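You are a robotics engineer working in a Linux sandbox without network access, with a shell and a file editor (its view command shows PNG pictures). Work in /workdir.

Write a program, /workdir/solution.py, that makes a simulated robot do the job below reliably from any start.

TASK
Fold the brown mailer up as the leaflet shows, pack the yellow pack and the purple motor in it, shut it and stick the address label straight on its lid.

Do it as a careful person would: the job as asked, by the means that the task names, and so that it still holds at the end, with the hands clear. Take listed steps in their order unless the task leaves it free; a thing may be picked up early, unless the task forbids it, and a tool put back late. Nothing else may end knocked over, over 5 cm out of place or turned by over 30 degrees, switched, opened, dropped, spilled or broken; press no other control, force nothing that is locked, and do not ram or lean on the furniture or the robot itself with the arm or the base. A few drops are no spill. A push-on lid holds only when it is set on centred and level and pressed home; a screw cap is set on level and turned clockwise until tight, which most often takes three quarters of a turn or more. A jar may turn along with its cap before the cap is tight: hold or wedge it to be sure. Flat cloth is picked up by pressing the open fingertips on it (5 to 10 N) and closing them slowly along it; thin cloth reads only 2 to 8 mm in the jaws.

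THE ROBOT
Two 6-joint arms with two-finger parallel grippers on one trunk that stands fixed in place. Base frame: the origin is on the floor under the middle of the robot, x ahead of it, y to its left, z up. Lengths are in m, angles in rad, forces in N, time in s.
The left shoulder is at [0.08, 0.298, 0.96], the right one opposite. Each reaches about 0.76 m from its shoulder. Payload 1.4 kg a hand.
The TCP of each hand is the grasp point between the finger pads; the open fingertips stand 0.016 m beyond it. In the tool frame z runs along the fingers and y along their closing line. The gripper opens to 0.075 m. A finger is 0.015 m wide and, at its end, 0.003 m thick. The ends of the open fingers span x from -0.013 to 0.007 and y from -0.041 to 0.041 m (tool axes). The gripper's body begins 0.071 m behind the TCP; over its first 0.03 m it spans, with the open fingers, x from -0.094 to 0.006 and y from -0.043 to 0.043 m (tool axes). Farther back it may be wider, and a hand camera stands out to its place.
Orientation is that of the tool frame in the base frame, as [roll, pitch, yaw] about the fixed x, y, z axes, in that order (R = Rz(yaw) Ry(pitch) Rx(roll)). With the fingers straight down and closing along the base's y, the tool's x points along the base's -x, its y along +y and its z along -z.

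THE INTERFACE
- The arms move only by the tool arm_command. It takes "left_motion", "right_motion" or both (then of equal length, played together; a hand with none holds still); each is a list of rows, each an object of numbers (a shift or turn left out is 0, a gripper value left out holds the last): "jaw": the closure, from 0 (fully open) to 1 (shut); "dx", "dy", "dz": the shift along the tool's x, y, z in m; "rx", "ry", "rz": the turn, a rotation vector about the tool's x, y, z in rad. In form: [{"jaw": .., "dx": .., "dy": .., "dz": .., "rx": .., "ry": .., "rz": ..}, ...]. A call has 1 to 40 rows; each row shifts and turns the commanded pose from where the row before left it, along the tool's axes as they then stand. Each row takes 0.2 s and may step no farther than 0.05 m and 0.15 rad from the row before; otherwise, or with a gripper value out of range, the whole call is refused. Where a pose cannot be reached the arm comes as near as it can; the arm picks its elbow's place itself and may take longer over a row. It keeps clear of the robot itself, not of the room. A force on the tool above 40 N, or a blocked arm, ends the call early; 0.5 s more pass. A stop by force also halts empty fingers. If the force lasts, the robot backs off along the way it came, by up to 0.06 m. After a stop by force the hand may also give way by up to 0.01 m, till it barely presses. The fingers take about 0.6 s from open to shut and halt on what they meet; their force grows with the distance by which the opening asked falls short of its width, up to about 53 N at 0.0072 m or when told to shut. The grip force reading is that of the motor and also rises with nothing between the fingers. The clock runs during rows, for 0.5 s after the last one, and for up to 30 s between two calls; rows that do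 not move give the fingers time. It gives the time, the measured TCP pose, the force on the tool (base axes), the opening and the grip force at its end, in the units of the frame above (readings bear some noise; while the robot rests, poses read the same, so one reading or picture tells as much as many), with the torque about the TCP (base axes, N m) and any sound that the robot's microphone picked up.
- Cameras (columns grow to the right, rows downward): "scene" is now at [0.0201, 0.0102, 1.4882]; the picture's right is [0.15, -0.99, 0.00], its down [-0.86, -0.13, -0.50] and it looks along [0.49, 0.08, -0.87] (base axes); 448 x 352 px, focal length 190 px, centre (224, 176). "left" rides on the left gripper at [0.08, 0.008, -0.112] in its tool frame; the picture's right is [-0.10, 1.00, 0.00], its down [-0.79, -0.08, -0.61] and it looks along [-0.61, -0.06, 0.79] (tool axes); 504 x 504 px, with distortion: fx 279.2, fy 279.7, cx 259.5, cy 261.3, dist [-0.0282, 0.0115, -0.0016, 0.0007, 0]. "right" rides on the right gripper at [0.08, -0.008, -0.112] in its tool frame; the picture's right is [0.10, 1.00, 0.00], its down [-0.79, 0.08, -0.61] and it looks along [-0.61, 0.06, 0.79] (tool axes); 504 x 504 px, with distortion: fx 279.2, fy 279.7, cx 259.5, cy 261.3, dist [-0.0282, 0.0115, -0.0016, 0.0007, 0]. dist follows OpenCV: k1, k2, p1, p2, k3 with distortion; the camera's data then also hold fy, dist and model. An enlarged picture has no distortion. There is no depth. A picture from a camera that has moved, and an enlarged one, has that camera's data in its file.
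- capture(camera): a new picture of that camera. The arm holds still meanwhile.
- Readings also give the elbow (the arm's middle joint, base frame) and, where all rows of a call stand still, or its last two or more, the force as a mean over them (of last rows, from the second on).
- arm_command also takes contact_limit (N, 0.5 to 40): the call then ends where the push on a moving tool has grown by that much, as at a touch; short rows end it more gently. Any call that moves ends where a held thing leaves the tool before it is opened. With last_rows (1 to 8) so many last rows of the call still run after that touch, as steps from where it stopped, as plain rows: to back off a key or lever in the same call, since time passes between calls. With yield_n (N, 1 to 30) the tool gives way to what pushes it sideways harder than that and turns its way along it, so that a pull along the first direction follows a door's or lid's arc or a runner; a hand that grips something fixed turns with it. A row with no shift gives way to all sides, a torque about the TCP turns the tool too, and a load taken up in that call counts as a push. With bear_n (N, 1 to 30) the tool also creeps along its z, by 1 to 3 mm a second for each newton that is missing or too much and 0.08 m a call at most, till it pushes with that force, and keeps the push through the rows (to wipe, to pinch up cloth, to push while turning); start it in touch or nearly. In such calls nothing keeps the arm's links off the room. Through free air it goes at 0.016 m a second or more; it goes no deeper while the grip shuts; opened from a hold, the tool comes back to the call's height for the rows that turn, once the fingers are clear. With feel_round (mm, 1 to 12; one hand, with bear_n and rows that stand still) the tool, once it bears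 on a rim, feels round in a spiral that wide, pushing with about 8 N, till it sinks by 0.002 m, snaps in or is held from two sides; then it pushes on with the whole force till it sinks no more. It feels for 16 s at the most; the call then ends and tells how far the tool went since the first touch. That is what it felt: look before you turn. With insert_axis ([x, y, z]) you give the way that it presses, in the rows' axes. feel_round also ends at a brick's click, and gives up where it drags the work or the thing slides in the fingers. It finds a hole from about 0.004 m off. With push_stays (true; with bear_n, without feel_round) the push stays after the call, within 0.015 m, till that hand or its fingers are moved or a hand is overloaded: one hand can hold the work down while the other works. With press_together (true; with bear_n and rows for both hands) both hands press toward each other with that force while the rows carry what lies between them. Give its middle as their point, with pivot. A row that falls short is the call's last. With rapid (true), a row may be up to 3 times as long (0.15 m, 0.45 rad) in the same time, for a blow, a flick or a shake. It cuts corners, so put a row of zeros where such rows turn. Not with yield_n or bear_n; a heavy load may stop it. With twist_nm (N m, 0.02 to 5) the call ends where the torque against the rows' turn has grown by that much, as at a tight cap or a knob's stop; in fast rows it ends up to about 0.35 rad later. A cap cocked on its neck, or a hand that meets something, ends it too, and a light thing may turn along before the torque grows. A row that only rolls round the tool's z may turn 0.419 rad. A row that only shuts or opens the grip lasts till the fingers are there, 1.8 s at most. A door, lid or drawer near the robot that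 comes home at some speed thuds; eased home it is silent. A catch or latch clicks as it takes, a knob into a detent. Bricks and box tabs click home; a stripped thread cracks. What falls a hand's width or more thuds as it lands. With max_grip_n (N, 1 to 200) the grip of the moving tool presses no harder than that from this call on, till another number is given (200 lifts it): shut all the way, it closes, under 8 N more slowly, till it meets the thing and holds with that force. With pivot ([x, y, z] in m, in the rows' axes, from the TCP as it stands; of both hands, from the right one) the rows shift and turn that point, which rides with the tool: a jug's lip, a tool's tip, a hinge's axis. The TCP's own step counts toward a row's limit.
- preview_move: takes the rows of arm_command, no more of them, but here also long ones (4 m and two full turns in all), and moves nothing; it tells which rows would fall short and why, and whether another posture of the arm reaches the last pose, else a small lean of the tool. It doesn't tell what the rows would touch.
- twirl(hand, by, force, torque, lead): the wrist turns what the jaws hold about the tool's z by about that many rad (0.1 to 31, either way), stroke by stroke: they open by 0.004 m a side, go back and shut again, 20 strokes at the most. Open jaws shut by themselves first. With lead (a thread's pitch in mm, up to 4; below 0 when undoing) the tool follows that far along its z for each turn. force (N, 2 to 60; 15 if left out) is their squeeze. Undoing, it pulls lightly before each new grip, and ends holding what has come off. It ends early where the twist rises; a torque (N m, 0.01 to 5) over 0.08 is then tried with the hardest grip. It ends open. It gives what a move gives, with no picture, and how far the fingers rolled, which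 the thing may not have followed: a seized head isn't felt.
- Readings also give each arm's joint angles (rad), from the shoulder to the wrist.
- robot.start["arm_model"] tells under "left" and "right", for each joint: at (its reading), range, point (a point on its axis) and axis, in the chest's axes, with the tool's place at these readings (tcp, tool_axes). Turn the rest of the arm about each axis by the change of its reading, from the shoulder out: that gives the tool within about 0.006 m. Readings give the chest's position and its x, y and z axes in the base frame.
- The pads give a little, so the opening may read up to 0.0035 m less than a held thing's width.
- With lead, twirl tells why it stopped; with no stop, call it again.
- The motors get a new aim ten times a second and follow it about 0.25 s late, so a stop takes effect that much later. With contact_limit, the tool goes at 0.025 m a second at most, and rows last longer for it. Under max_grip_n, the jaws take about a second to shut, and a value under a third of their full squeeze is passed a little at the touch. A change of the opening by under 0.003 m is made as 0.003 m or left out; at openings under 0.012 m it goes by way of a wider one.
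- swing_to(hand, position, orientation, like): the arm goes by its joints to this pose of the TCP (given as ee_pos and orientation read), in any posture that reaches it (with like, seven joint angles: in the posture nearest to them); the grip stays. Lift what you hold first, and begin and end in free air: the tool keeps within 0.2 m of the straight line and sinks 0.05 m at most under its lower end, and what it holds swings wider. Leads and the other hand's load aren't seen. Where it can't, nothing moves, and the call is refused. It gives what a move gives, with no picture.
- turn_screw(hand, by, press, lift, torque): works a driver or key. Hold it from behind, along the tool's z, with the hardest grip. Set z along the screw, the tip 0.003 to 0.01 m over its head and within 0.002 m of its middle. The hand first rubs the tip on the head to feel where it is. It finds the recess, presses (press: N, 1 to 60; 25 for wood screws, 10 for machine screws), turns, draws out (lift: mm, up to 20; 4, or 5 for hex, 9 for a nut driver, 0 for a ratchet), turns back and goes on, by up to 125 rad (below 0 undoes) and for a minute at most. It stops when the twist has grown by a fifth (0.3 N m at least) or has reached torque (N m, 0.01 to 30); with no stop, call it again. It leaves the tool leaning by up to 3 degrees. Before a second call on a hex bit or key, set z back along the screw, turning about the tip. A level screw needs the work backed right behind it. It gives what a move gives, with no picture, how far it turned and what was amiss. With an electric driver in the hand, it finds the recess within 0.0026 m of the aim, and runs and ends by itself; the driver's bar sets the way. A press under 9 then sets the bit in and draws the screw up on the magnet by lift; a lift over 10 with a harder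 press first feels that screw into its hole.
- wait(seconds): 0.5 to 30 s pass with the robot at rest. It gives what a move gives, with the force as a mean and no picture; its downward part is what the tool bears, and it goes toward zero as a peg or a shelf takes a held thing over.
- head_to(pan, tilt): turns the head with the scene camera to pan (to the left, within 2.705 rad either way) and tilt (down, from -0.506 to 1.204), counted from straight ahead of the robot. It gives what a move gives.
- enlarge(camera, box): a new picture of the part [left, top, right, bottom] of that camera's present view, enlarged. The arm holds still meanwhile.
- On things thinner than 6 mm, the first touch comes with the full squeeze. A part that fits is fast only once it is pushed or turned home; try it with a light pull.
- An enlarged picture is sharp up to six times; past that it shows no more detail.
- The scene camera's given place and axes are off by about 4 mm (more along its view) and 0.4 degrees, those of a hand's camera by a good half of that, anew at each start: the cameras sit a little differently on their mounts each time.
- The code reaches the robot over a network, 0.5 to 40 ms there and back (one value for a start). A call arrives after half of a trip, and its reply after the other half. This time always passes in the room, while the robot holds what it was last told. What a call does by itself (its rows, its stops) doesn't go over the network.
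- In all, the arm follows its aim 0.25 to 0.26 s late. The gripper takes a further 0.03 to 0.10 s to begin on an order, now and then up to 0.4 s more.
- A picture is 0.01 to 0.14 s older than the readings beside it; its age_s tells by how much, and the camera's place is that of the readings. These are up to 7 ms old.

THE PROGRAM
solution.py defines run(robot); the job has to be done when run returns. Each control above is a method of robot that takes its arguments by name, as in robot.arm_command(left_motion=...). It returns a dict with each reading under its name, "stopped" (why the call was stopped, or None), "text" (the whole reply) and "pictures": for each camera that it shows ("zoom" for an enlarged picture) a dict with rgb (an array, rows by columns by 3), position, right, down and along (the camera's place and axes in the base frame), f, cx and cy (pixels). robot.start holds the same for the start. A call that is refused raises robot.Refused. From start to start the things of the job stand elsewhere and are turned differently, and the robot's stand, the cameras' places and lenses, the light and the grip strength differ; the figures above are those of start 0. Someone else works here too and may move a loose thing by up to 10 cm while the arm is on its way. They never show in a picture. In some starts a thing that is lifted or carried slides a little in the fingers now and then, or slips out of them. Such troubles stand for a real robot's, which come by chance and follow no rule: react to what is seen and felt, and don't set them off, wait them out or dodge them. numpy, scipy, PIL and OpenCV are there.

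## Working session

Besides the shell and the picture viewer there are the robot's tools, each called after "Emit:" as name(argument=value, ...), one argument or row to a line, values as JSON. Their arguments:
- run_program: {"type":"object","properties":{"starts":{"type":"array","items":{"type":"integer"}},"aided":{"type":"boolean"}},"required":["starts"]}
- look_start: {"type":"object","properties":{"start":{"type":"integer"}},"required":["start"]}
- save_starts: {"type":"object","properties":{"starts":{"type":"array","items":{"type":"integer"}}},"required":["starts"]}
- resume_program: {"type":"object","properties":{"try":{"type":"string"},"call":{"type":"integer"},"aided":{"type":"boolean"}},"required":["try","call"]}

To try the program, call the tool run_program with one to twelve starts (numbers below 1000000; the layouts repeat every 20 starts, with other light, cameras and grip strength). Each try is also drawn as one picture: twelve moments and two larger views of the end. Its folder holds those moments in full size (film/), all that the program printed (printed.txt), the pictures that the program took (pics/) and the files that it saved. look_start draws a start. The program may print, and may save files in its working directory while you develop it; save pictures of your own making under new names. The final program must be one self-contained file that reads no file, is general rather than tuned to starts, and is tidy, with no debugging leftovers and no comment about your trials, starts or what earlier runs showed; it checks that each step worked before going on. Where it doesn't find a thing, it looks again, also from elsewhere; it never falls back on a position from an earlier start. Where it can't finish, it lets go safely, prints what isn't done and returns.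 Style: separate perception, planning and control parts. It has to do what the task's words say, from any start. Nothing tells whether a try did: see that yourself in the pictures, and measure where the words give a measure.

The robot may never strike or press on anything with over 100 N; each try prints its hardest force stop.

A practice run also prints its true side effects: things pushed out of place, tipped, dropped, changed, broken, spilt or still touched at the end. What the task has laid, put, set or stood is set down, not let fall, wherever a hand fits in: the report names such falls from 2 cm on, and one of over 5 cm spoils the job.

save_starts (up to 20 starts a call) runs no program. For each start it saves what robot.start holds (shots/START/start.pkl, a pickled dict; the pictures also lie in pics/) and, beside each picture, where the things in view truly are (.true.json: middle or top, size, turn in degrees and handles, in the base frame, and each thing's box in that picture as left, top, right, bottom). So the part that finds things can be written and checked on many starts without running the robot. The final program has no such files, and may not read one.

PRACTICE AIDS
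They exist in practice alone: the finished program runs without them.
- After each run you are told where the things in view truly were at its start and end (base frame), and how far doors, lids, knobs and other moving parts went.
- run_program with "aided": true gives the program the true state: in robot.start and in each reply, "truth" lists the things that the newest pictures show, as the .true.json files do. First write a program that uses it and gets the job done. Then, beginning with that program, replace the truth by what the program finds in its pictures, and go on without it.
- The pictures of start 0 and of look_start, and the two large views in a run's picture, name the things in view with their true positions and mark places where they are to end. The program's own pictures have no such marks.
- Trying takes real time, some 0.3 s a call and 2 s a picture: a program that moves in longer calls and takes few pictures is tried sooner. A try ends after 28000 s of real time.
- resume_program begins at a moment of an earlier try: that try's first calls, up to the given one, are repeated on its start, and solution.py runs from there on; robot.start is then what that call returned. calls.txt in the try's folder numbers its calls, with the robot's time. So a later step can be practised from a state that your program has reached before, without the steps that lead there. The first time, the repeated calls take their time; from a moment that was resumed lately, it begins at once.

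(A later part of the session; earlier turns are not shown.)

```bash
cd /workdir && cat src/a_geom.py src/b_arm.py src/c_box.py src/d_clear.py
```

```text
import re

import cv2
import numpy as np
from scipy.ndimage import map_coordinates
from scipy.optimize import least_squares
from scipy.sparse.csgraph import dijkstra
from scipy.spatial.distance import cdist
from scipy.spatial.transform import Rotation

HANDS = ("left", "right")
X, Y, Z = np.eye(3)
rad = np.radians


# ======================================================================================
# Geometry
# ======================================================================================
def other_than(hand):
    return HANDS[hand == "left"]


def unit(v):
    v = np.asarray(v, float)
    return v / np.linalg.norm(v)


def cross(a, b):
    return np.array([a[1] * b[2] - a[2] * b[1], a[2] * b[0] - a[0] * b[2], a[0] * b[1] - a[1] * b[0]])


def rot(turn):
    """Rotation matrix of a rotation vector, or of a stack of them."""
    turn = np.asarray(turn, float)
    return cv2.Rodrigues(turn)[0] if turn.ndim == 1 else Rotation.from_rotvec(turn).as_matrix()


def rotvec(R):
    w = 0.5 * np.array([R[2, 1] - R[1, 2], R[0, 2] - R[2, 0], R[1, 0] - R[0, 1]])
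    s, c = np.sqrt(w @ w), 0.5 * (R[0, 0] + R[1, 1] + R[2, 2] - 1)
    if c < -0.9:
        return Rotation.from_matrix(R).as_rotvec()
    return w if s < 1e-9 else w * np.arctan2(s, c) / s


def dot(a, b):
    return (a * b).sum(-1)


def vec(x, y, z):
    return np.stack(np.broadcast_arrays(x, y, z), -1).astype(float)


def turned(R, v):
    return (R @ np.asarray(v, float)[..., None])[..., 0]


def pose(p=(0, 0, 0), R=np.eye(3)):
    """A 4 x 4 pose, or a stack of them."""
    T = np.zeros(np.broadcast_shapes(np.shape(p)[:-1], np.shape(R)[:-2]) + (4, 4))
    T[..., :3, :3], T[..., :3, 3], T[..., 3, 3] = R, p, 1
    return T


def twist(x):
    """Pose of a shift followed by a rotation vector."""
    return pose(x[:3], rot(x[3:6]))


def inv(T):
    R = np.swapaxes(T[..., :3, :3], -1, -2)
    return pose(-turned(R, T[..., :3, 3]), R)


def apply(T, P):
    """Points carried by a pose; a stack of poses gives a stack of point sets."""
    P = np.asarray(P, float)
    if P.ndim == 1:
        return T[..., :3, :3] @ P + T[..., :3, 3]
    return P @ np.swapaxes(T[..., :3, :3], -1, -2) + T[..., None, :3, 3]


def turn_about(point, turn):
    R = rot(turn)
    return pose(point - turned(R, point), R)


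def shifted(T, d):
    return pose(T[..., :3, 3] + d, T[..., :3, :3])


def blend(A, B, s, point=(0, 0, 0)):
    """The pose a share s of the way from A to B, with the given tool point going straight."""
    R = A[:3, :3] @ rot(s * rotvec(A[:3, :3].T @ B[:3, :3]))
    return pose((1 - s) * apply(A, point) + s * apply(B, point) - R @ point, R)


def axes(z, x=None, y=None):
    """Tool axes with the fingers along z and the tool's x (or y) as near as can be to the given way."""
    z = unit(z)
    x = cross(y, z) if x is None else np.asarray(x, float)
    x = unit(x - z * (x @ z))
    return np.column_stack([x, cross(z, x), z])


def wrap(a):
    return (a + np.pi) % (2 * np.pi) - np.pi


def yaw_of(T):
    return np.arctan2(T[1, 0], T[0, 0])


def sin(degrees):
    return np.sin(rad(degrees))


def cos(degrees):
    return np.cos(rad(degrees))


def aim(heading, tilt, roll):
    """Tool axes, fingers down: the tool's x toward `roll`, then the tips swung toward `heading` (degrees)."""
    upright = np.stack([vec(cos(roll), sin(roll), 0), vec(sin(roll), -cos(roll), 0), vec(0, 0, -1 + 0 * roll)], -1)
    return rot(vec(sin(heading) * rad(tilt), -cos(heading) * rad(tilt), 0)) @ upright


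DOWN = aim(0, 0, 180)


# ======================================================================================
# Arm model
# ======================================================================================
JOINTS = [0, 1, 3, 4, 5, 6]
SHOULDER_OUT, UPPER_ARM, FOREARM, FOREARM_BEND, WRIST = 0.02, 0.264, 0.2522, 0.2402, 0.074
TCP_FROM_WRIST = np.array([0.044, 0, 0.1663])
LINK_MASS = np.array([0, 1.4, 1.0, 0.45, 0.4, 0.75])
JOINT_FLEX = rad([0, 0.05, 0.06, 0.4, 0.6, 0.3])      # rad per N m, beyond the encoders
JOINT_STIFFNESS = np.array([80.0, 80.0, 80.0, 10.0, 10.0, 10.0])


class Arm:
    """Kinematics of one arm: as its motors read it, and as it truly stands after calibration.

    All methods take one pose or set of joint angles, or a stack of them."""

    def __init__(self, start, hand):
        model = start["arm_model"][hand]
        self.hand, self.side = hand, 1.0 if hand == "left" else -1.0
        self.range = np.array(model["range"])[JOINTS]
        self.base = np.r_[model["point"][0][:2], model["point"][1][2]] + start["chest position"]
        self.set_errors(np.zeros(18))

    def set_errors(self, x):
        """x: six joint offsets, the twist of the arm's foot and that of its camera on the mount."""
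        self.errors = np.array(x)
        foot = pose(self.base - 0.041 * Z)
        self.offset, self.foot, self.mount = self.errors[:6], foot @ twist(x[6:12]) @ inv(foot), twist(x[12:18])

    def chain(self, q):
        """Tool pose, joint points and joint axes at these joint angles."""
        q, s = np.moveaxis(np.asarray(q, float), -1, 0)[..., None], self.side
        out = np.cos(q[0]) * X - s * np.sin(q[0]) * Y
        across = np.cross(Z, out)
        along = lambda pitch: np.sin(pitch) * out + np.cos(pitch) * Z
        shoulder = self.base + SHOULDER_OUT * out
        elbow = shoulder + UPPER_ARM * along(q[1])
        knuckle = elbow + FOREARM * along(q[1] + q[2] - FOREARM_BEND)
        ahead, below = along(q[1] + q[2] + q[3]), along(q[1] + q[2] + q[3] + np.pi / 2)
        wrist = knuckle + WRIST * ahead
        z = np.sin(q[4]) * ahead - s * np.cos(q[4]) * across
        x = np.cos(q[5]) * below - s * np.sin(q[5]) * np.cross(z, below)
        R = np.stack([x, np.cross(z, x), z], -1)
        points = np.stack([self.base + 0 * out, shoulder, elbow, knuckle, wrist, wrist], -2)
        spins = np.stack([0 * out - s * Z, across, across, across, -s * below, -s * z], -2)
        return pose(wrist + R @ TCP_FROM_WRIST, R), points, spins

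    def solve(self, T):
        """Joint angles of the bare chain for a pose; out of reach, the elbow's lies under its range."""
        s, x, z = self.side, T[..., :3, 0], T[..., :3, 2]
        wrist = T[..., :3, 3] - T[..., :3, :3] @ TCP_FROM_WRIST - self.base
        yaw = np.arctan2(wrist[..., 1], wrist[..., 0])
        out = np.cos(yaw)[..., None] * X + np.sin(yaw)[..., None] * Y
        pitch = np.arctan2(-z[..., 2], dot(z, out)) + np.pi / 2
        pitch = np.where(pitch < 0, pitch + 2 * np.pi, pitch)
        below = np.cos(pitch)[..., None] * out - np.sin(pitch)[..., None] * Z
        r, h = dot(wrist, out) - SHOULDER_OUT - WRIST * np.sin(pitch), wrist[..., 2] - WRIST * np.cos(pitch)
        c = (r * r + h * h - UPPER_ARM ** 2 - FOREARM ** 2) / (2 * UPPER_ARM * FOREARM)
        bend = np.arccos(np.clip(c, -1, 1))
        q1 = np.arctan2(r, h) - np.arctan2(FOREARM * np.sin(bend), UPPER_ARM + FOREARM * np.cos(bend))
        q2 = bend + FOREARM_BEND - np.maximum(c - 1, 0) * 10
        return np.stack([-s * yaw, q1, q2, pitch - q1 - q2, np.arccos(np.clip(-s * dot(z, np.cross(Z, out)), -1, 1)),
                         np.arctan2(-s * dot(x, np.cross(z, below)), dot(x, below))], -1)

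    def sag(self, q):
        """How far the links' weight bends each joint beyond its reading."""
        T, P, A = self.chain(q)
        com = np.concatenate([P[..., :1, :], (P[..., 1:5, :] + P[..., 2:, :]) / 2,
                              (T @ [-0.044, 0, -0.09, 1])[..., None, :3]], -2)
        beyond = np.triu(np.ones((6, 6))) * LINK_MASS
        lever = beyond @ com - beyond.sum(1)[:, None] * P
        return JOINT_FLEX * 9.81 * (A[..., 1] * lever[..., 0] - A[..., 0] * lever[..., 1])

    def true_pose(self, q):
        return self.foot @ self.chain(q + self.offset + self.sag(q))[0]

    def joints_for(self, T):
        """Motor readings at which the tool truly stands at T."""
        q = self.solve(inv(self.foot) @ T) - self.offset
        return q - self.sag(q - self.sag(q))

    def slack(self, q):
        """How far, in rad, these joint angles lie inside the range in which the arm works well."""
        low = np.maximum(self.range[:, 0], [-2, -0.15, 0.55, -2, 0.3, -3])
        high = np.minimum(self.range[:, 1], [2, 2, 2.8, 2, np.pi - 0.3, 3])
        return np.minimum(q - low, high - q).min(-1)

    def torques(self, q, force, point):
        """Joint torques with which the tool pushes with this force at a tool point."""
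        T, P, A = self.chain(q + self.offset)
        reach = (turned(T[..., :3, :3], point) + T[..., :3, 3])[..., None, :] - P
        return turned(np.cross(A, reach), force)

    def lead(self, q, force, point):
        """How far the motors' aim must lead for such a push."""
        return self.torques(q, force, point) * (1 / JOINT_STIFFNESS + JOINT_FLEX)


# ======================================================================================
# The mailer: its panels, in the frame of its base (x to the right, y to the lid, z up)
# ======================================================================================
CARD = 0.003
BACK_CREASE = np.array([0, 0.0515, 0])
HINGES = {"base": None, "front": ("base", (0, -0.0515, 0), -X), "back": ("base", (0, 0.0515, 0), X),
          "lid": ("back", (0, 0.1165, 0), X), "tuck": ("lid", (0, 0.216, 0), X)}


def both_halves(half):
    return np.array(half + [(-u, v) for u, v in half[::-1]])


OUTLINES = {"base": both_halves([(0.083, -0.0515), (0.083, 0.0515)]),
            "front": both_halves([(0.080, -0.1165), (0.080, -0.0515)]),
            "back": both_halves([(0.080, 0.0515), (0.080, 0.1165)]),
            "lid": both_halves([(0.0724, 0.1165), (0.0724, 0.216)]),
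            "tuck": both_halves([(0.068, 0.216), (0.067, 0.255), (0.062, 0.269), (0.050, 0.275)])}
EAR = np.array([(0.080, 0.0545), (0.1272, 0.0545), (0.1272, 0.099), (0.103, 0.1135), (0.080, 0.1135)])
for side, tag in ((-1, "L"), (1, "R")):
    for name, parent, crease, outline in (
            ("front_ear", "front", 0.080, EAR * (1, -1)), ("back_ear", "back", 0.080, EAR),
            ("outer", "base", 0.083, [(0.083, -0.053), (0.148, -0.053), (0.148, 0.053), (0.083, 0.053)]),
            ("top", "outer" + tag, 0.148, [(0.148, -0.049), (0.155, -0.049), (0.155, 0.049), (0.148, 0.049)]),
            ("inner", "top" + tag, 0.155, [(0.155, -0.049), (0.2182, -0.0455), (0.2182, 0.0455), (0.155, 0.049)]),
            ("wing", "lid", 0.0724, [(0.0724, 0.118), (0.095, 0.124), (0.115, 0.140), (0.128, 0.162), (0.128, 0.19),
                                     (0.0724, 0.209)])):
        HINGES[name + tag] = (parent, (side * crease, 0, 0), -side * Y)
        OUTLINES[name + tag] = np.array(outline) * (side, 1)


def panel_pose(name, angles):
    """Carries points of the flat blank to where they lie on this panel at these fold angles (degrees)."""
    if name == "base":
        return np.eye(4)
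    parent, point, axis = HINGES[name]
    return panel_pose(parent, angles) @ turn_about(np.array(point), axis * rad(angles.get(name, 0.0)))


def beyond(outline, P):
    """How far points lie outside a convex outline; inside it, less than zero."""
    edge = np.roll(outline, -1, 0) - outline
    normal = np.c_[edge[:, 1], -edge[:, 0]] / np.linalg.norm(edge, axis=1)[:, None]
    normal *= np.sign(dot(normal, outline - outline.mean(0)))[:, None]
    return (P[..., :2] @ normal.T - dot(normal, outline)).max(-1)


def spread_over(outline, gap=0.009):
    """Points along the rim of a panel and over its face."""
    rim = [np.linspace(a, b, int(np.linalg.norm(b - a) / gap) + 1, endpoint=False)
           for a, b in zip(outline, np.roll(outline, -1, 0))]
    grid = np.stack(np.meshgrid(*[np.arange(a, b, 1.6 * gap) for a, b in zip(outline.min(0), outline.max(0))]), -1)
    P = np.vstack(rim + [grid[beyond(outline, grid) < -0.006]])
    return np.c_[P, np.zeros(len(P))]


PANEL_POINTS = {name: spread_over(outline) for name, outline in OUTLINES.items()}


# ======================================================================================
# Planning: room for the arms
# ======================================================================================
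TIP = np.array([0, 0, 0.016])
FULL_OPENING, FINGER_END, FINGER_LENGTH, FINGER_SPREAD, FINGER_WEDGE = 0.075, 0.003, 0.087, 0.8, 0.30
# Balls that cover the wrist and the forearm: how far along the link from the knuckle, how far off it, radius.
WRIST_BALLS = np.array([(0.076, -0.004, 0.032), (0.069, 0.077, 0.03), (0.04, 0.045, 0.028)])
FOREARM_BALLS = np.array([(-0.005, 0, 0.046), (0.04, 0.012, 0.037), (0.088, 0.028, 0.052), (0.14, 0.03, 0.046),
                          (0.19, 0.02, 0.048), (0.243, 0.019, 0.072)])
BALL_RADIUS = np.r_[WRIST_BALLS[:, 2], FOREARM_BALLS[:, 2]]
TRUNK_FRONT, TRUNK_TOP = 0.17, 0.865
SIZES = {"pack": np.array([0.056, 0.04, 0.026]), "motor": np.array([0.072, 0.066, 0.036]),
         "feeder": np.array([0.142, 0.12, 0.076])}
PLENTY, WANTED_ROOM = 0.03, 0.02


def hand_room(P, opening, tips_may_touch=True):
    """Room between points (in the tool frame) and the hand."""
    P = P.astype(np.float32)
    x, y, s = P[..., 0], np.abs(P[..., 1]), 0.016 - P[..., 2]
    across = y - np.float32(opening / 2)
    finger = np.maximum(np.maximum(np.maximum(-s, s - FINGER_LENGTH), x - 0.007),
                        np.maximum((-0.01 - FINGER_SPREAD * s - x) * 0.73,
                                   np.maximum((across - FINGER_END - FINGER_WEDGE * s) * 0.96, -across)))
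    if tips_may_touch:
        finger += np.clip(0.014 - 0.3 * s, 0, 0.014) * (1 + np.maximum(finger, 0) / 0.004)
    body = np.maximum(np.maximum(np.abs(x + 0.044) - 0.05, y - 0.044), np.abs(s - 0.102) - 0.015)
    housing = np.maximum(np.hypot(x + 0.044, y) - 0.032, np.abs(s - 0.16) - 0.05)
    camera = np.sqrt((x - 0.082) ** 2 + y * y + (s - 0.132) ** 2) - 0.026
    stalk = np.maximum(np.hypot(y, s - 0.136) - 0.012, np.abs(x - 0.03) - 0.05)
    return np.minimum(np.minimum(finger, body), np.minimum(np.minimum(housing, camera), stalk))


def finger_corners(opening, s):
    """The outer corners of both fingers, s behind their ends."""
    return [(0.007 - k * (0.017 + FINGER_SPREAD * s), sign * (opening / 2 + FINGER_END + FINGER_WEDGE * s), 0.016 - s)
            for k in (0, 1) for sign in (-1, 1)]


def hand_points(opening):
    """Points on the surface of a hand, in the tool frame."""
    P = [p for s in (0, 0.02, 0.04, 0.06, 0.08) for p in finger_corners(opening, s)]
    P += [(x, y, z) for x in (-0.094, -0.044, 0.006) for y in (-0.044, 0, 0.044) for z in (-0.071, -0.101)]
    P += [(0.032 * cos(a) - 0.044, 0.032 * sin(a), z) for a in range(0, 360, 60) for z in (-0.13, -0.17)]
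    P += [(0.082 + 0.017 * a, 0.02 * b, -0.116 + 0.017 * c) for a in (-1, 1) for b in (-1, 1) for c in (-1, 1)]
    return np.array(P + [(0.02, 0, -0.12), (0.05, 0, -0.12)])


class Limb:
    """An arm and its hand at a stack of joint angles: where it truly is, or where the robot takes it to be.

    The load is a block in the tool frame."""

    def __init__(self, arm, q, opening, truly=True, load=None):
        self.q, self.opening, self.load = q, opening, load
        foot = arm.foot if truly else np.eye(4)
        T, P, A = arm.chain(q + arm.offset * truly)
        self.T = foot @ T
        elbow, knuckle, wrist, across = P[:, 2], P[:, 3], P[:, 4], A[:, 1]
        ahead, back = (wrist - knuckle) / WRIST, (elbow - knuckle) / FOREARM
        self.balls = apply(foot, knuckle[:, None] + np.hstack([
            WRIST_BALLS[:, :2] @ np.stack([ahead, np.cross(ahead, across)], 1),
            FOREARM_BALLS[:, :2] @ np.stack([back, np.cross(across, back)], 1)]))
        self.points = apply(self.T, hand_points(opening))

    def room_to_points(self, P, tips_may_touch=True):
        if not len(P):
            return np.full(len(self.q), PLENTY)
        balls = self.balls
        apart = dot(balls, balls)[..., None] - 2 * balls @ P.T + dot(P, P)
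        room = np.minimum(hand_room(apply(inv(self.T), P), self.opening, tips_may_touch).min(-1),
                          (np.sqrt(np.abs(apart.min(-1))) - BALL_RADIUS).min(-1))
        return np.minimum(room, block_room(self.T @ self.load[0], self.load[1], P)) if self.load else room

    def room_to_floor(self, z):
        tips = np.clip(0.02 - 0.4 * (TIP[2] - hand_points(self.opening)[:, 2]), 0, 1)
        low = np.minimum((self.points[..., 2] + tips).min(-1), (self.balls[..., 2] - BALL_RADIUS).min(-1))
        return (np.minimum(low, apply(self.T, block_points(*self.load, 1))[..., 2].min(-1)) if self.load else low) - z

    def room_to_trunk(self):
        away = lambda P: np.hypot(np.maximum(P[..., 0] - TRUNK_FRONT, 0), np.maximum(P[..., 2] - TRUNK_TOP, 0))
        return np.minimum(away(self.points).min(-1), (away(self.balls) - BALL_RADIUS)[:, :5].min(-1))

    def room_to_limb(self, other):
        apart = self.balls[:, :, None] - other.balls[:, None]
        room = [(np.sqrt(dot(apart, apart)) - BALL_RADIUS - BALL_RADIUS[:, None]).min((1, 2))]
        for a, b in ((self, other), (other, self)):
            into = inv(a.T)
            room += [hand_room(apply(into, b.points), a.opening, False).min(-1) + 0.004,
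                     (hand_room(apply(into, b.balls), a.opening, False) - BALL_RADIUS).min(-1)]
        return np.min(room, 0) - 0.002

    def pierces(self, panel, outline):
        """Whether a finger goes through the panel that lies at this pose."""
        into = inv(panel) @ self.T
        a, b = (apply(into, finger_corners(self.opening, s)) for s in (0.012, FINGER_LENGTH))
        share = a[..., 2] / (a[..., 2] - b[..., 2] + 1e-12)
        return ((share > 0) & (share < 1) & (beyond(outline, a + share[..., None] * (b - a)) < -0.002)).any(-1)


def block_points(T, size, gap=0.016):
    """Points on the sides and the top of a block whose middle is at pose T."""
    grid = np.stack(np.meshgrid(*[np.linspace(-0.5, 0.5, int(s / gap) + 2) for s in size]), -1).reshape(-1, 3)
    return apply(T, grid[(np.abs(grid[:, :2]).max(1) > 0.499) | (grid[:, 2] > 0.499)] * size)


def block_room(T, size, P):
    return (np.abs(apply(inv(T), P)) - size / 2).max(-1).min(-1)


class Scene:
    """What is known of the workplace: the mailer's pose and fold angles, and the blocks around it."""

    def __init__(self, box, angles, blocks, floor):
        self.box, self.blocks, self.floor = box, dict(blocks), floor
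        self.angles = {**dict.fromkeys(HINGES, 0.0), **angles}

    def but(self, box=None, **angles):
        return Scene(self.box if box is None else box, {**self.angles, **angles}, self.blocks, self.floor)

    def laid_flat(self):
        """The scene once the base, if it stands tipped about its back crease, is pressed down."""
        level = pose(np.r_[apply(self.box, BACK_CREASE)[:2], self.floor], rot(Z * yaw_of(self.box)))
        return self.but(level @ pose(-BACK_CREASE))

    def panel(self, name):
        return self.box @ panel_pose(name, self.angles)

    def gap(self):
        """Room between the mailer and the blocks."""
        P = np.vstack([apply(self.panel(name), P) for name, P in PANEL_POINTS.items()])
        return min(block_room(*block, P) for block in self.blocks.values())

    def placed(self, name, T):
        """The scene with a block at another pose, or without it."""
        blocks = {**self.blocks, name: (T, SIZES[name])}
        return Scene(self.box, self.angles, {k: block for k, block in blocks.items() if block[0] is not None}, self.floor)

    def room(self, limb, touched=(), tips_may_touch=True):
        """Room of a limb to all but the other arm; the fingers may lie against the touched things."""
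        room = np.minimum(limb.room_to_floor(self.floor), limb.room_to_trunk())
        near, apart = [np.zeros((0, 3))], [np.zeros((0, 3))]
        for name, P in PANEL_POINTS.items():
            panel = self.panel(name)
            P = apply(panel, P)
            P = P[P[:, 2] > self.floor + 0.004]
            (near if name in touched else apart).append(P)
            if len(P) and name not in touched:
                room = np.where(limb.pierces(panel, OUTLINES[name]), np.minimum(room, -0.005), room)
        apart += [block_points(*block) for name, block in self.blocks.items() if name not in touched]
        room = np.minimum(room, limb.room_to_points(np.vstack(apart), tips_may_touch))
        return np.minimum(room, limb.room_to_points(np.vstack(near)) + 0.012)
```

```bash
cd /workdir && cat src/e_plan.py src/f_ctrl.py src/g_moves.py
```

```text
# ======================================================================================
# Planning: hand poses for a piece of work, and routes between them
# ======================================================================================
class Way:
    """A place for a point of the tool, the tool's axes, the jaws' opening and the push, in the base frame."""

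    def __init__(self, T, opening=0.0, point=TIP, force=(0, 0, 0)):
        self.T, self.opening, self.point, self.force = T, opening, np.asarray(point, float), np.asarray(force, float)
        self.room = PLENTY

    def pushing(self, force):
        return Way(self.T, self.opening, self.point, force)

    def opened(self, opening):
        return Way(self.T, opening, self.point, self.force)

    def moved(self, shift):
        return Way(shifted(self.T, shift), self.opening, self.point)

    def backed(self, distance):
        return self.moved(-distance * self.T[..., :3, 2])


def way(frame, place, R, opening=0.0, point=TIP, force=(0, 0, 0)):
    """A Way that is given in another frame."""
    return Way(frame @ pose(np.asarray(place) - turned(R, point), R), opening, point, turned(frame[..., :3, :3], force))


class Stage:
    """One moment of a piece of work: the scene then, the hands' ways and what their fingers touch.

    The hands come here in rows of `step`, or by a `free` route, maybe with a load. With a pause (s) they rest here,
    with `settle` the working hand makes good what it lags, and `check` tells whether all is well."""

    def __init__(self, scene, ways, touched, step=0.02, free=False, load=None, pause=None, settle=False, check=None, grip=None,
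                 weighed=True):
        self.scene, self.ways, self.touched, self.step, self.free, self.load = scene, ways, touched, step, free, load
        self.pause, self.settle, self.check, self.grip, self.weighed = pause, settle, check, grip, weighed


class Script:
    """The stages of a piece of work for a working and a holding hand; what is not given anew stays as it is."""

    def __init__(self, hand, scene, touched=(), held=()):
        self.hand, self.scene, self.ways, self.stages = hand, scene, {}, []
        self.touched = {hand: touched, other_than(hand): held}

    def add(self, work=None, hold=None, scene=None, **manner):
        given = {self.hand: work, other_than(self.hand): hold}
        self.ways = {**self.ways, **{hand: w for hand, w in given.items() if w}}
        self.scene = scene or self.scene
        self.stages.append(Stage(self.scene, self.ways, self.touched, **manner))

    def via(self, *given, **manner):
        """A stage that lies so near to others that its room need not be looked at."""
        self.add(*given, weighed=False, **manner)

    def or_else(self, **angles):
        """The last stage has to leave room at these angles, too."""
        self.stages.append(Stage(self.scene.but(**angles), self.ways, self.touched, step=None))


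def leeway(arms, stages, cost, limit=np.inf):
    """For each candidate: the least room (m) that the arms have in these stages, and its cost with that of the
    tight places added. Candidates whose cost passes the limit are given up."""
    count, joints, stages = len(cost), {}, [stage for stage in stages if stage.weighed]
    least, cost = np.full(count, PLENTY), cost.copy()

    def weigh(which, room):
        least[which] = np.minimum(least[which], room)
        cost[which] += np.maximum(WANTED_ROOM - room, 0) ** 3 / WANTED_ROOM ** 2

    for stage in stages:
        for hand, w in stage.ways.items():
            if w not in joints:
                arm = arms[hand]
                q = np.broadcast_to(arm.solve(inv(arm.foot) @ w.T) - arm.offset, (count, 6))
                joints[w] = [q, q + arm.lead(q, w.force, w.point) if w.force.any() else q]
                weigh(slice(None), np.minimum(w.room, 0.004 + 0.08 * np.min([arm.slack(q) for q in joints[w]], 0)))
    cost[np.argsort(cost)[300:]] += 1
    limit = min(limit, 1.0)
    for stage in stages:
        alive = np.flatnonzero(cost <= limit)
        if not len(alive):
            break
        limbs = {hand: [Limb(arms[hand], q[alive], w.opening, truly) for q, truly in zip(joints[w], (True, False))]
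                 for hand, w in stage.ways.items()}
        for hand, (true, aimed) in limbs.items():
            weigh(alive, np.minimum(stage.scene.room(true, stage.touched[hand]), aimed.room_to_trunk()))
        if len(limbs) == 2:
            weigh(alive, np.min([a.room_to_limb(b) for a, b in zip(limbs["left"], limbs["right"])], 0))
    return least, np.where(cost <= limit, cost, cost + 1)


def choose(arms, script_of, ranges, dislike=None, seed=0, rounds=16, count=160, kept=16):
    """Breeds values in these ranges at which the script leaves the arms room: gives them, that room and the cost."""
    rng = np.random.default_rng(seed)
    low, high = np.array(list(ranges.values()), float).T
    values = rng.uniform(low, high, (1200, len(low)))
    best = np.zeros((0, len(low) + 2))
    for turn in range(rounds):
        given = dict(zip(ranges, values.T))
        least, cost = leeway(arms, script_of(**given).stages, np.zeros(len(values)) + (dislike(**given) if dislike else 0),
                             best[-1, -1] if turn else np.inf)
        best = np.vstack([best, np.c_[values, least, cost]])
        best = best[np.argsort(best[:, -1])[:kept]]
        a, b, c = best[rng.integers(kept, size=(3, count)), :-2]
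        step = rng.normal(size=a.shape) * (high - low) * 10 ** rng.uniform(-1.7, -0.5, (count, 1))
        values = a + (b - c) * rng.uniform(-0.4, 0.6, (count, 1)).clip(0) + step * (rng.uniform(size=a.shape) < 0.35)
        values = np.clip(values, low, high)
    return dict(zip(ranges, best[0])), best[0, -2], best[0, -1]


JOINT_REACH = np.array([0.45, 0.45, 0.4, 0.3, 0.22, 0.15])     # m of hand travel per rad, roughly


def joint_line(a, b, step=0.025):
    return np.linspace(a, b, int(np.linalg.norm((b - a) * JOINT_REACH) / step) + 2)


def route(arm, scene, start, goal, opening, other, load=None):
    """Joint angles that lead from start to goal clear of the scene and the other limb, or None."""
    def room(q):
        limb = Limb(arm, q, opening, load=load)
        least = np.minimum(scene.room(limb, tips_may_touch=False), limb.room_to_limb(other))
        return np.minimum(least, limb.points[..., 2].min(-1) - scene.floor)

    ends = room(np.array([start, goal]))

    def free(q, spare=0.0):
        wanted = 0.02
        for end, there in zip((start, goal), ends):
            wanted = np.minimum(wanted, there - 0.002 + 0.12 * np.linalg.norm((q - end) * JOINT_REACH, axis=1))
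        return room(q) >= wanted + spare

    def joined(a, b):
        return free(joint_line(a, b)).all()

    if joined(start, goal):
        return [goal]
    rng, nodes, known = np.random.default_rng(0), np.array([start, goal]), {}
    for spread in (0.04, 0.07, 0.11, 0.16):
        vias = start + rng.uniform(-0.2, 1.2, (400, 1)).clip(0, 1) * (goal - start)
        T = arm.chain(vias)[0]
        back, up = rng.uniform(-1, 2, (2, 400, 1)).clip(0) * spread
        vias = arm.solve(shifted(T, up * Z - back * T[:, :3, 2])) + rng.normal(size=(400, 6)) * rng.uniform(size=(400, 1)) * spread / JOINT_REACH
        vias = vias[arm.slack(vias) > 0.05]
        nodes = np.vstack([nodes, vias[free(vias, 0.006)] if len(vias) else vias])
        length = cdist(nodes * JOINT_REACH, nodes * JOINT_REACH)
        graph = np.where(length <= np.sort(length, 1)[:, [min(12, len(nodes) - 1)]], length, 0)
        for _ in range(40):
            for edge in [edge for edge, fine in known.items() if not fine]:
                graph[edge] = graph[edge[::-1]] = 0
            before, path = dijkstra(graph, False, 1, True)[1], [0]
            while path[-1] not in (1, -9999):
                path.append(before[path[-1]])
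            if path[-1] != 1:
                break
            edges = list(zip(path, path[1:]))
            known.update({edge: joined(*nodes[list(edge)]) for edge in edges if edge not in known})
            if all(known[edge] for edge in edges):
                kept = [0]
                while kept[-1] < len(path) - 1:
                    kept.append(next(k for k in range(len(path) - 1, 0, -1)
                                     if k == kept[-1] + 1 or joined(nodes[path[kept[-1]]], nodes[path[k]])))
                return [nodes[path[k]] for k in kept[1:]]
    return None


# ======================================================================================
# Control: moving the hands
# ======================================================================================
class Trouble(Exception):
    """A step did not go as planned."""


class Hands:
    """Turns ways into the robot's rows, allowing for the arms' errors and softness."""

    def __init__(self, robot, arms):
        self.robot, self.arms, self.reading = robot, arms, robot.start
        self.commanded, self.way, self.bias, self.sounds = {}, {}, {}, []
        for hand in HANDS:
            self.take_as_it_stands(hand, Way(self.pose(hand), self.opening(hand)))

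    def call(self, control, **arguments):
        reply = getattr(self.robot, control)(**arguments)
        if "left_ee_pos" in reply:
            self.reading = reply
        return reply

    def joints(self, hand):
        return np.array(self.reading[hand + "_joint angles"])[JOINTS]

    def opening(self, hand):
        return float(self.reading[hand + "_opening"])

    def pose(self, hand):
        arm, q, w = self.arms[hand], self.joints(hand), self.way.get(hand)
        return arm.true_pose(q - JOINT_FLEX * arm.torques(q, w.force, w.point) if w else q)

    def limb(self, hand):
        return Limb(self.arms[hand], self.joints(hand)[None], self.opening(hand))

    def miss(self, hand):
        """From where the tool's working point should be to where it is."""
        w = self.way[hand]
        return apply(self.pose(hand), w.point) - apply(w.T, w.point)

    def take_as_it_stands(self, hand, way):
        turn = Rotation.from_euler("xyz", self.reading[hand + "_orientation"]).as_matrix()
        self.commanded[hand] = pose(self.reading[hand + "_ee_pos"], turn)
        self.way[hand], self.bias[hand] = way, np.zeros(3)

    def _row(self, hand, q, opening):
        step = inv(self.commanded[hand]) @ self.arms[hand].chain(q)[0]
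        step = np.r_[step[:3, 3], rotvec(step[:3, :3])]
        step *= min(1, 0.049 / (np.linalg.norm(step[:3]) + 1e-9), 0.148 / (np.linalg.norm(step[3:]) + 1e-9))
        self.commanded[hand] = self.commanded[hand] @ twist(step)
        return dict(zip(("dx", "dy", "dz", "rx", "ry", "rz"), step.tolist()),
                    jaw=float(np.clip(1 - opening / FULL_OPENING, 0, 1)))

    def _play(self, aims, carrying=False, **options):
        """Plays each hand's aims, which are joint angles and an opening. Card that slides between the fingers makes
        the robot stop as for a lost load; unless something is carried, the rest is played on."""
        count, done = max(map(len, aims.values())), 0
        for _ in range(count // 40 + 5):
            reply = self.call("arm_command", **options, **{
                hand + "_motion": [self._row(hand, *own[min(k, len(own) - 1)]) for k in range(done, min(done + 40, count))]
                for hand, own in aims.items()})
            self.sounds += re.findall(r"click|thud", reply["text"])
            stop = reply["stopped"] or "out of reach" in reply["text"] and "a pose is out of reach"
            if stop:
                for hand in aims:
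                    self.take_as_it_stands(hand, self.way[hand])
                if carrying or "left the tool" not in stop:
                    break
                done, count = done + max(int(re.search(r"row (\d+)", reply["text"])[1]) - 1, 0), count + 1
            else:
                done += 40
                if done >= count:
                    return
        self.way.update({hand: Way(self.pose(hand), self.way[hand].opening) for hand in aims})
        raise Trouble(stop)

    def follow(self, legs, **options):
        """Takes the hands through legs, each a way for every hand that moves and the length of a row."""
        aims, last = {hand: [] for ways, _ in legs for hand in ways}, dict(self.way)
        for ways, step in legs:
            count = max(self._rows_needed(last[hand], w, step) for hand, w in ways.items())
            for hand in aims:
                arm, a, b = self.arms[hand], last[hand], ways.get(hand, last[hand])
                for share in np.arange(1, count + 1) / count:
                    q = arm.joints_for(shifted(blend(a.T, b.T, share, b.point), self.bias[hand]))
                    q = q + (1 - share) * arm.lead(q, a.force, a.point) + share * arm.lead(q, b.force, b.point)
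                    if arm.slack(q) < -0.05:
                        raise Trouble(f"the {hand} hand cannot reach")
                    aims[hand].append((q, a.opening + share * (b.opening - a.opening)))
                last[hand] = b
        self.way = last
        self._play(aims, **options)

    def go(self, hand, *ways, step=0.02, **options):
        self.follow([({hand: w}, step) for w in ways], **options)

    def wait(self, seconds):
        self.call("wait", seconds=seconds)

    @staticmethod
    def _rows_needed(a, b, step):
        return int(np.ceil(max(0.5, np.linalg.norm(apply(a.T, b.point) - apply(b.T, b.point)) / step,
                               np.linalg.norm(a.T[:3, 3] - b.T[:3, 3]) / 0.035, np.linalg.norm(a.force - b.force) / 3,
                               np.linalg.norm(rotvec(a.T[:3, :3].T @ b.T[:3, :3])) / 0.12,
                               abs(a.opening - b.opening) / 0.02) - 1e-6))

    def settle(self, hand, within=0.001):
        """In free air: aims past the way by what the joints' friction leaves."""
        for _ in range(3):
            miss = self.miss(hand)
            if np.linalg.norm(miss) < within or np.linalg.norm(self.bias[hand]) > 0.008:
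                return
            self.bias[hand] = self.bias[hand] - np.clip(miss, -0.004, 0.004)
            self.go(hand, self.way[hand])

    def _joint_path(self, hand, goal, scene, other, load):
        """Joint angles, a row apart, that take a hand to a way through free air."""
        arm = self.arms[hand]
        q, there = arm.solve(self.commanded[hand]), arm.joints_for(goal.T)
        vias = route(arm, scene, q, there, goal.opening, other, load) if arm.slack(there) > -0.04 else None
        if vias is None:
            return None
        path = []
        for via in vias:
            T = arm.chain(np.linspace(q, via, 100))[0]
            steps = inv(T[:-1]) @ T[1:]
            rows = np.r_[0, np.cumsum(np.maximum(np.linalg.norm(steps[:, :3, 3], axis=1) / 0.047,
                                                 Rotation.from_matrix(steps[:, :3, :3]).magnitude() / 0.143))]
            shares = np.interp(np.linspace(0, rows[-1], int(rows[-1]) + 2), rows, np.linspace(0, 1, 100))[1:]
            path += [q + share * (via - q) for share in shares]
            q = via
        return np.array(path + [there])

    def travel(self, goals, scene, load=None):
        """Takes hands to their ways through free air: together where they keep apart, else one by one."""
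        for order in (list(goals), list(goals)[::-1]):
            limbs, paths = {hand: self.limb(hand) for hand in HANDS}, {}
            for hand in order:
                paths[hand] = self._joint_path(hand, goals[hand], scene, limbs[other_than(hand)], load)
                if paths[hand] is None:
                    break
                limbs[hand] = Limb(self.arms[hand], paths[hand][-1:], goals[hand].opening)
            else:
                break
        else:
            raise Trouble("no free route for the " + " and ".join(goals) + " hand")
        delay = 0
        while len(order) == 2 and delay < len(paths[order[0]]):
            time = np.arange(max(len(paths[order[0]]), len(paths[order[1]]) + delay))
            a, b = (Limb(self.arms[hand], paths[hand][np.clip(time - late, 0, len(paths[hand]) - 1)], FULL_OPENING)
                    for hand, late in zip(order, (0, delay)))
            room = a.room_to_limb(b)
            if room.min() >= min(0.03, room[0] - 0.002, room[-1] - 0.002):
                break
            delay += 3
        aims = {hand: [(self.arms[hand].solve(self.commanded[hand]), self.way[hand].opening)] * late
                + [(q, goals[hand].opening) for q in paths[hand]] for hand, late in zip(order, (0, delay))}
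        for hand in goals:
            self.way[hand], self.bias[hand] = goals[hand], np.zeros(3)
        self._play(aims, carrying=load is not None)


# ======================================================================================
# Planning: the ways of the fingertips, in the frame of the mailer
# ======================================================================================
TIP_HALF_WIDTH = 0.007
SET_SHARE = 0.56           # of the angle at which a crease is held for some seconds, it keeps this share
SHUT_FINGERS = np.array([p for s in np.arange(0, 0.081, 0.005) for p in finger_corners(0, s)]) - TIP
LID_AND_WINGS = both_halves([(0.126, 0.11), (0.126, 0.28)])
FRONT_AND_EARS = both_halves([(0.127, -0.1165), (0.127, -0.05)])

# Of each item: where it is gripped, its widths there, the quarter turns between grips, the squeeze, points that the
# fingers keep off, the turn after which it looks the same, and its place in the mailer (u, v, yaw) with the play in yaw.
ITEMS = {"pack": dict(grip=(0, 0, 0.004), widths=np.array([0.04, 0.056]), every=1, squeeze=9, spared=[(0, 0, -0.1)],
                        alike=180, seat=(0.02, 0.004, 90), turns=(0, 0)),
         "motor": dict(grip=(0.019, 0, -0.007), widths=np.array([0.026, 0.026]), every=2, squeeze=30, alike=0,
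                        spared=[(0.006, y, z) for y in (-0.014, 0.014) for z in (-0.01, 0.002)] + [(-0.026, 0, 0.018)],
                        seat=(-0.021, 0.004, 0), turns=(-22, 22))}
LABEL_SEAT = pose([0.008, 0.001, 0.0665])


def tip_reach(R, direction, opening=0.0):
    """How far the fingertips stand out from their middle in a direction."""
    return TIP_HALF_WIDTH * np.abs(dot(R[..., 0], direction)) + (opening / 2 + FINGER_END) * np.abs(dot(R[..., 1], direction))


def pad(R, opening, direction):
    """The end of the pad that faces in this direction."""
    return vec(0, -np.sign(dot(R[..., 1], direction)) * opening / 2, TIP[2])


def straddling(box, u, v, heading, tilt, opening=0.06):
    """Both fingertips set on the flat card, apart, so that it can neither slide nor turn."""
    R = aim(heading, tilt, heading + 180)
    return way(box, vec(u, v, CARD / 2 + tip_reach(R, Z)), R, opening)


def scooping(box, hinge, outward, length, angle, R, opening, squeeze=0.0, lift=0.0, depth=0.0):
    """A pad against the free edge of a panel that has risen by this angle; it is carried by friction."""
    along, normal = cos(angle) * outward + sin(angle) * Z, cos(angle) * Z - sin(angle) * outward
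    point = pad(R, opening, -outward) - vec(0, 0, depth)
    height = tip_reach(R, Z) - CARD / 2
    return way(box, hinge + length * along + height[..., None] * Z, R, opening, point, lift * normal - squeeze * along)


def sweeping(frame, outline, u, v, R, push=0.0, parts=()):
    """Shut fingers with the axes R (base frame) against the outer face of a panel that lies at this frame.

    Of the parts of the panel, they should touch the first and stay off the others."""
    R = frame[:3, :3].T @ R
    P = vec(u, v, 0)[..., None, :] + SHUT_FINGERS @ np.swapaxes(R, -1, -2)
    reach = [(P[..., 2] - np.maximum(beyond(part, P), 0)).max(-1) for part in (outline, *parts)]
    w = way(frame, vec(u, v, -reach[0] - CARD / 2), R, force=vec(0, 0, push))
    w.room = 0.009 + 1.5 * (reach[1] - np.max(reach[2:], 0)) if parts else PLENTY
    return w


def rectangle(u0, u1, v0, v1):
    return np.array([(u0, v0), (u1, v0), (u1, v1), (u0, v1)])


def with_one_finger(shut, opening, direction):
    """The way of shut fingers, made by the one of the open fingers that lies toward this direction."""
    point = pad(shut.T[..., :3, :3], opening, -direction)
    return Way(shut.T @ pose(TIP - point), opening, point, shut.force)


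def pinching(frame, place, heading, flip, opening=0.0):
    """The jaws round a panel that lies at this frame, the fingers pointing along `heading` in its plane."""
    z = vec(cos(heading), sin(heading), 0)
    y = (np.sign(flip) + 0 * heading)[..., None] * Z
    return way(frame, place, np.stack([np.cross(y, z), y, z], -1), opening)


def leaning(across, lean):
    """Tool axes with the jaws closing along u: the tips swung toward +u by `across`, and toward +v by `lean`."""
    return rot(vec(0, -rad(across), 0)) @ aim(90, lean, -90)


def between(first, last, share):
    return [a + share * (b - a) for a, b in zip(first, last)]
```

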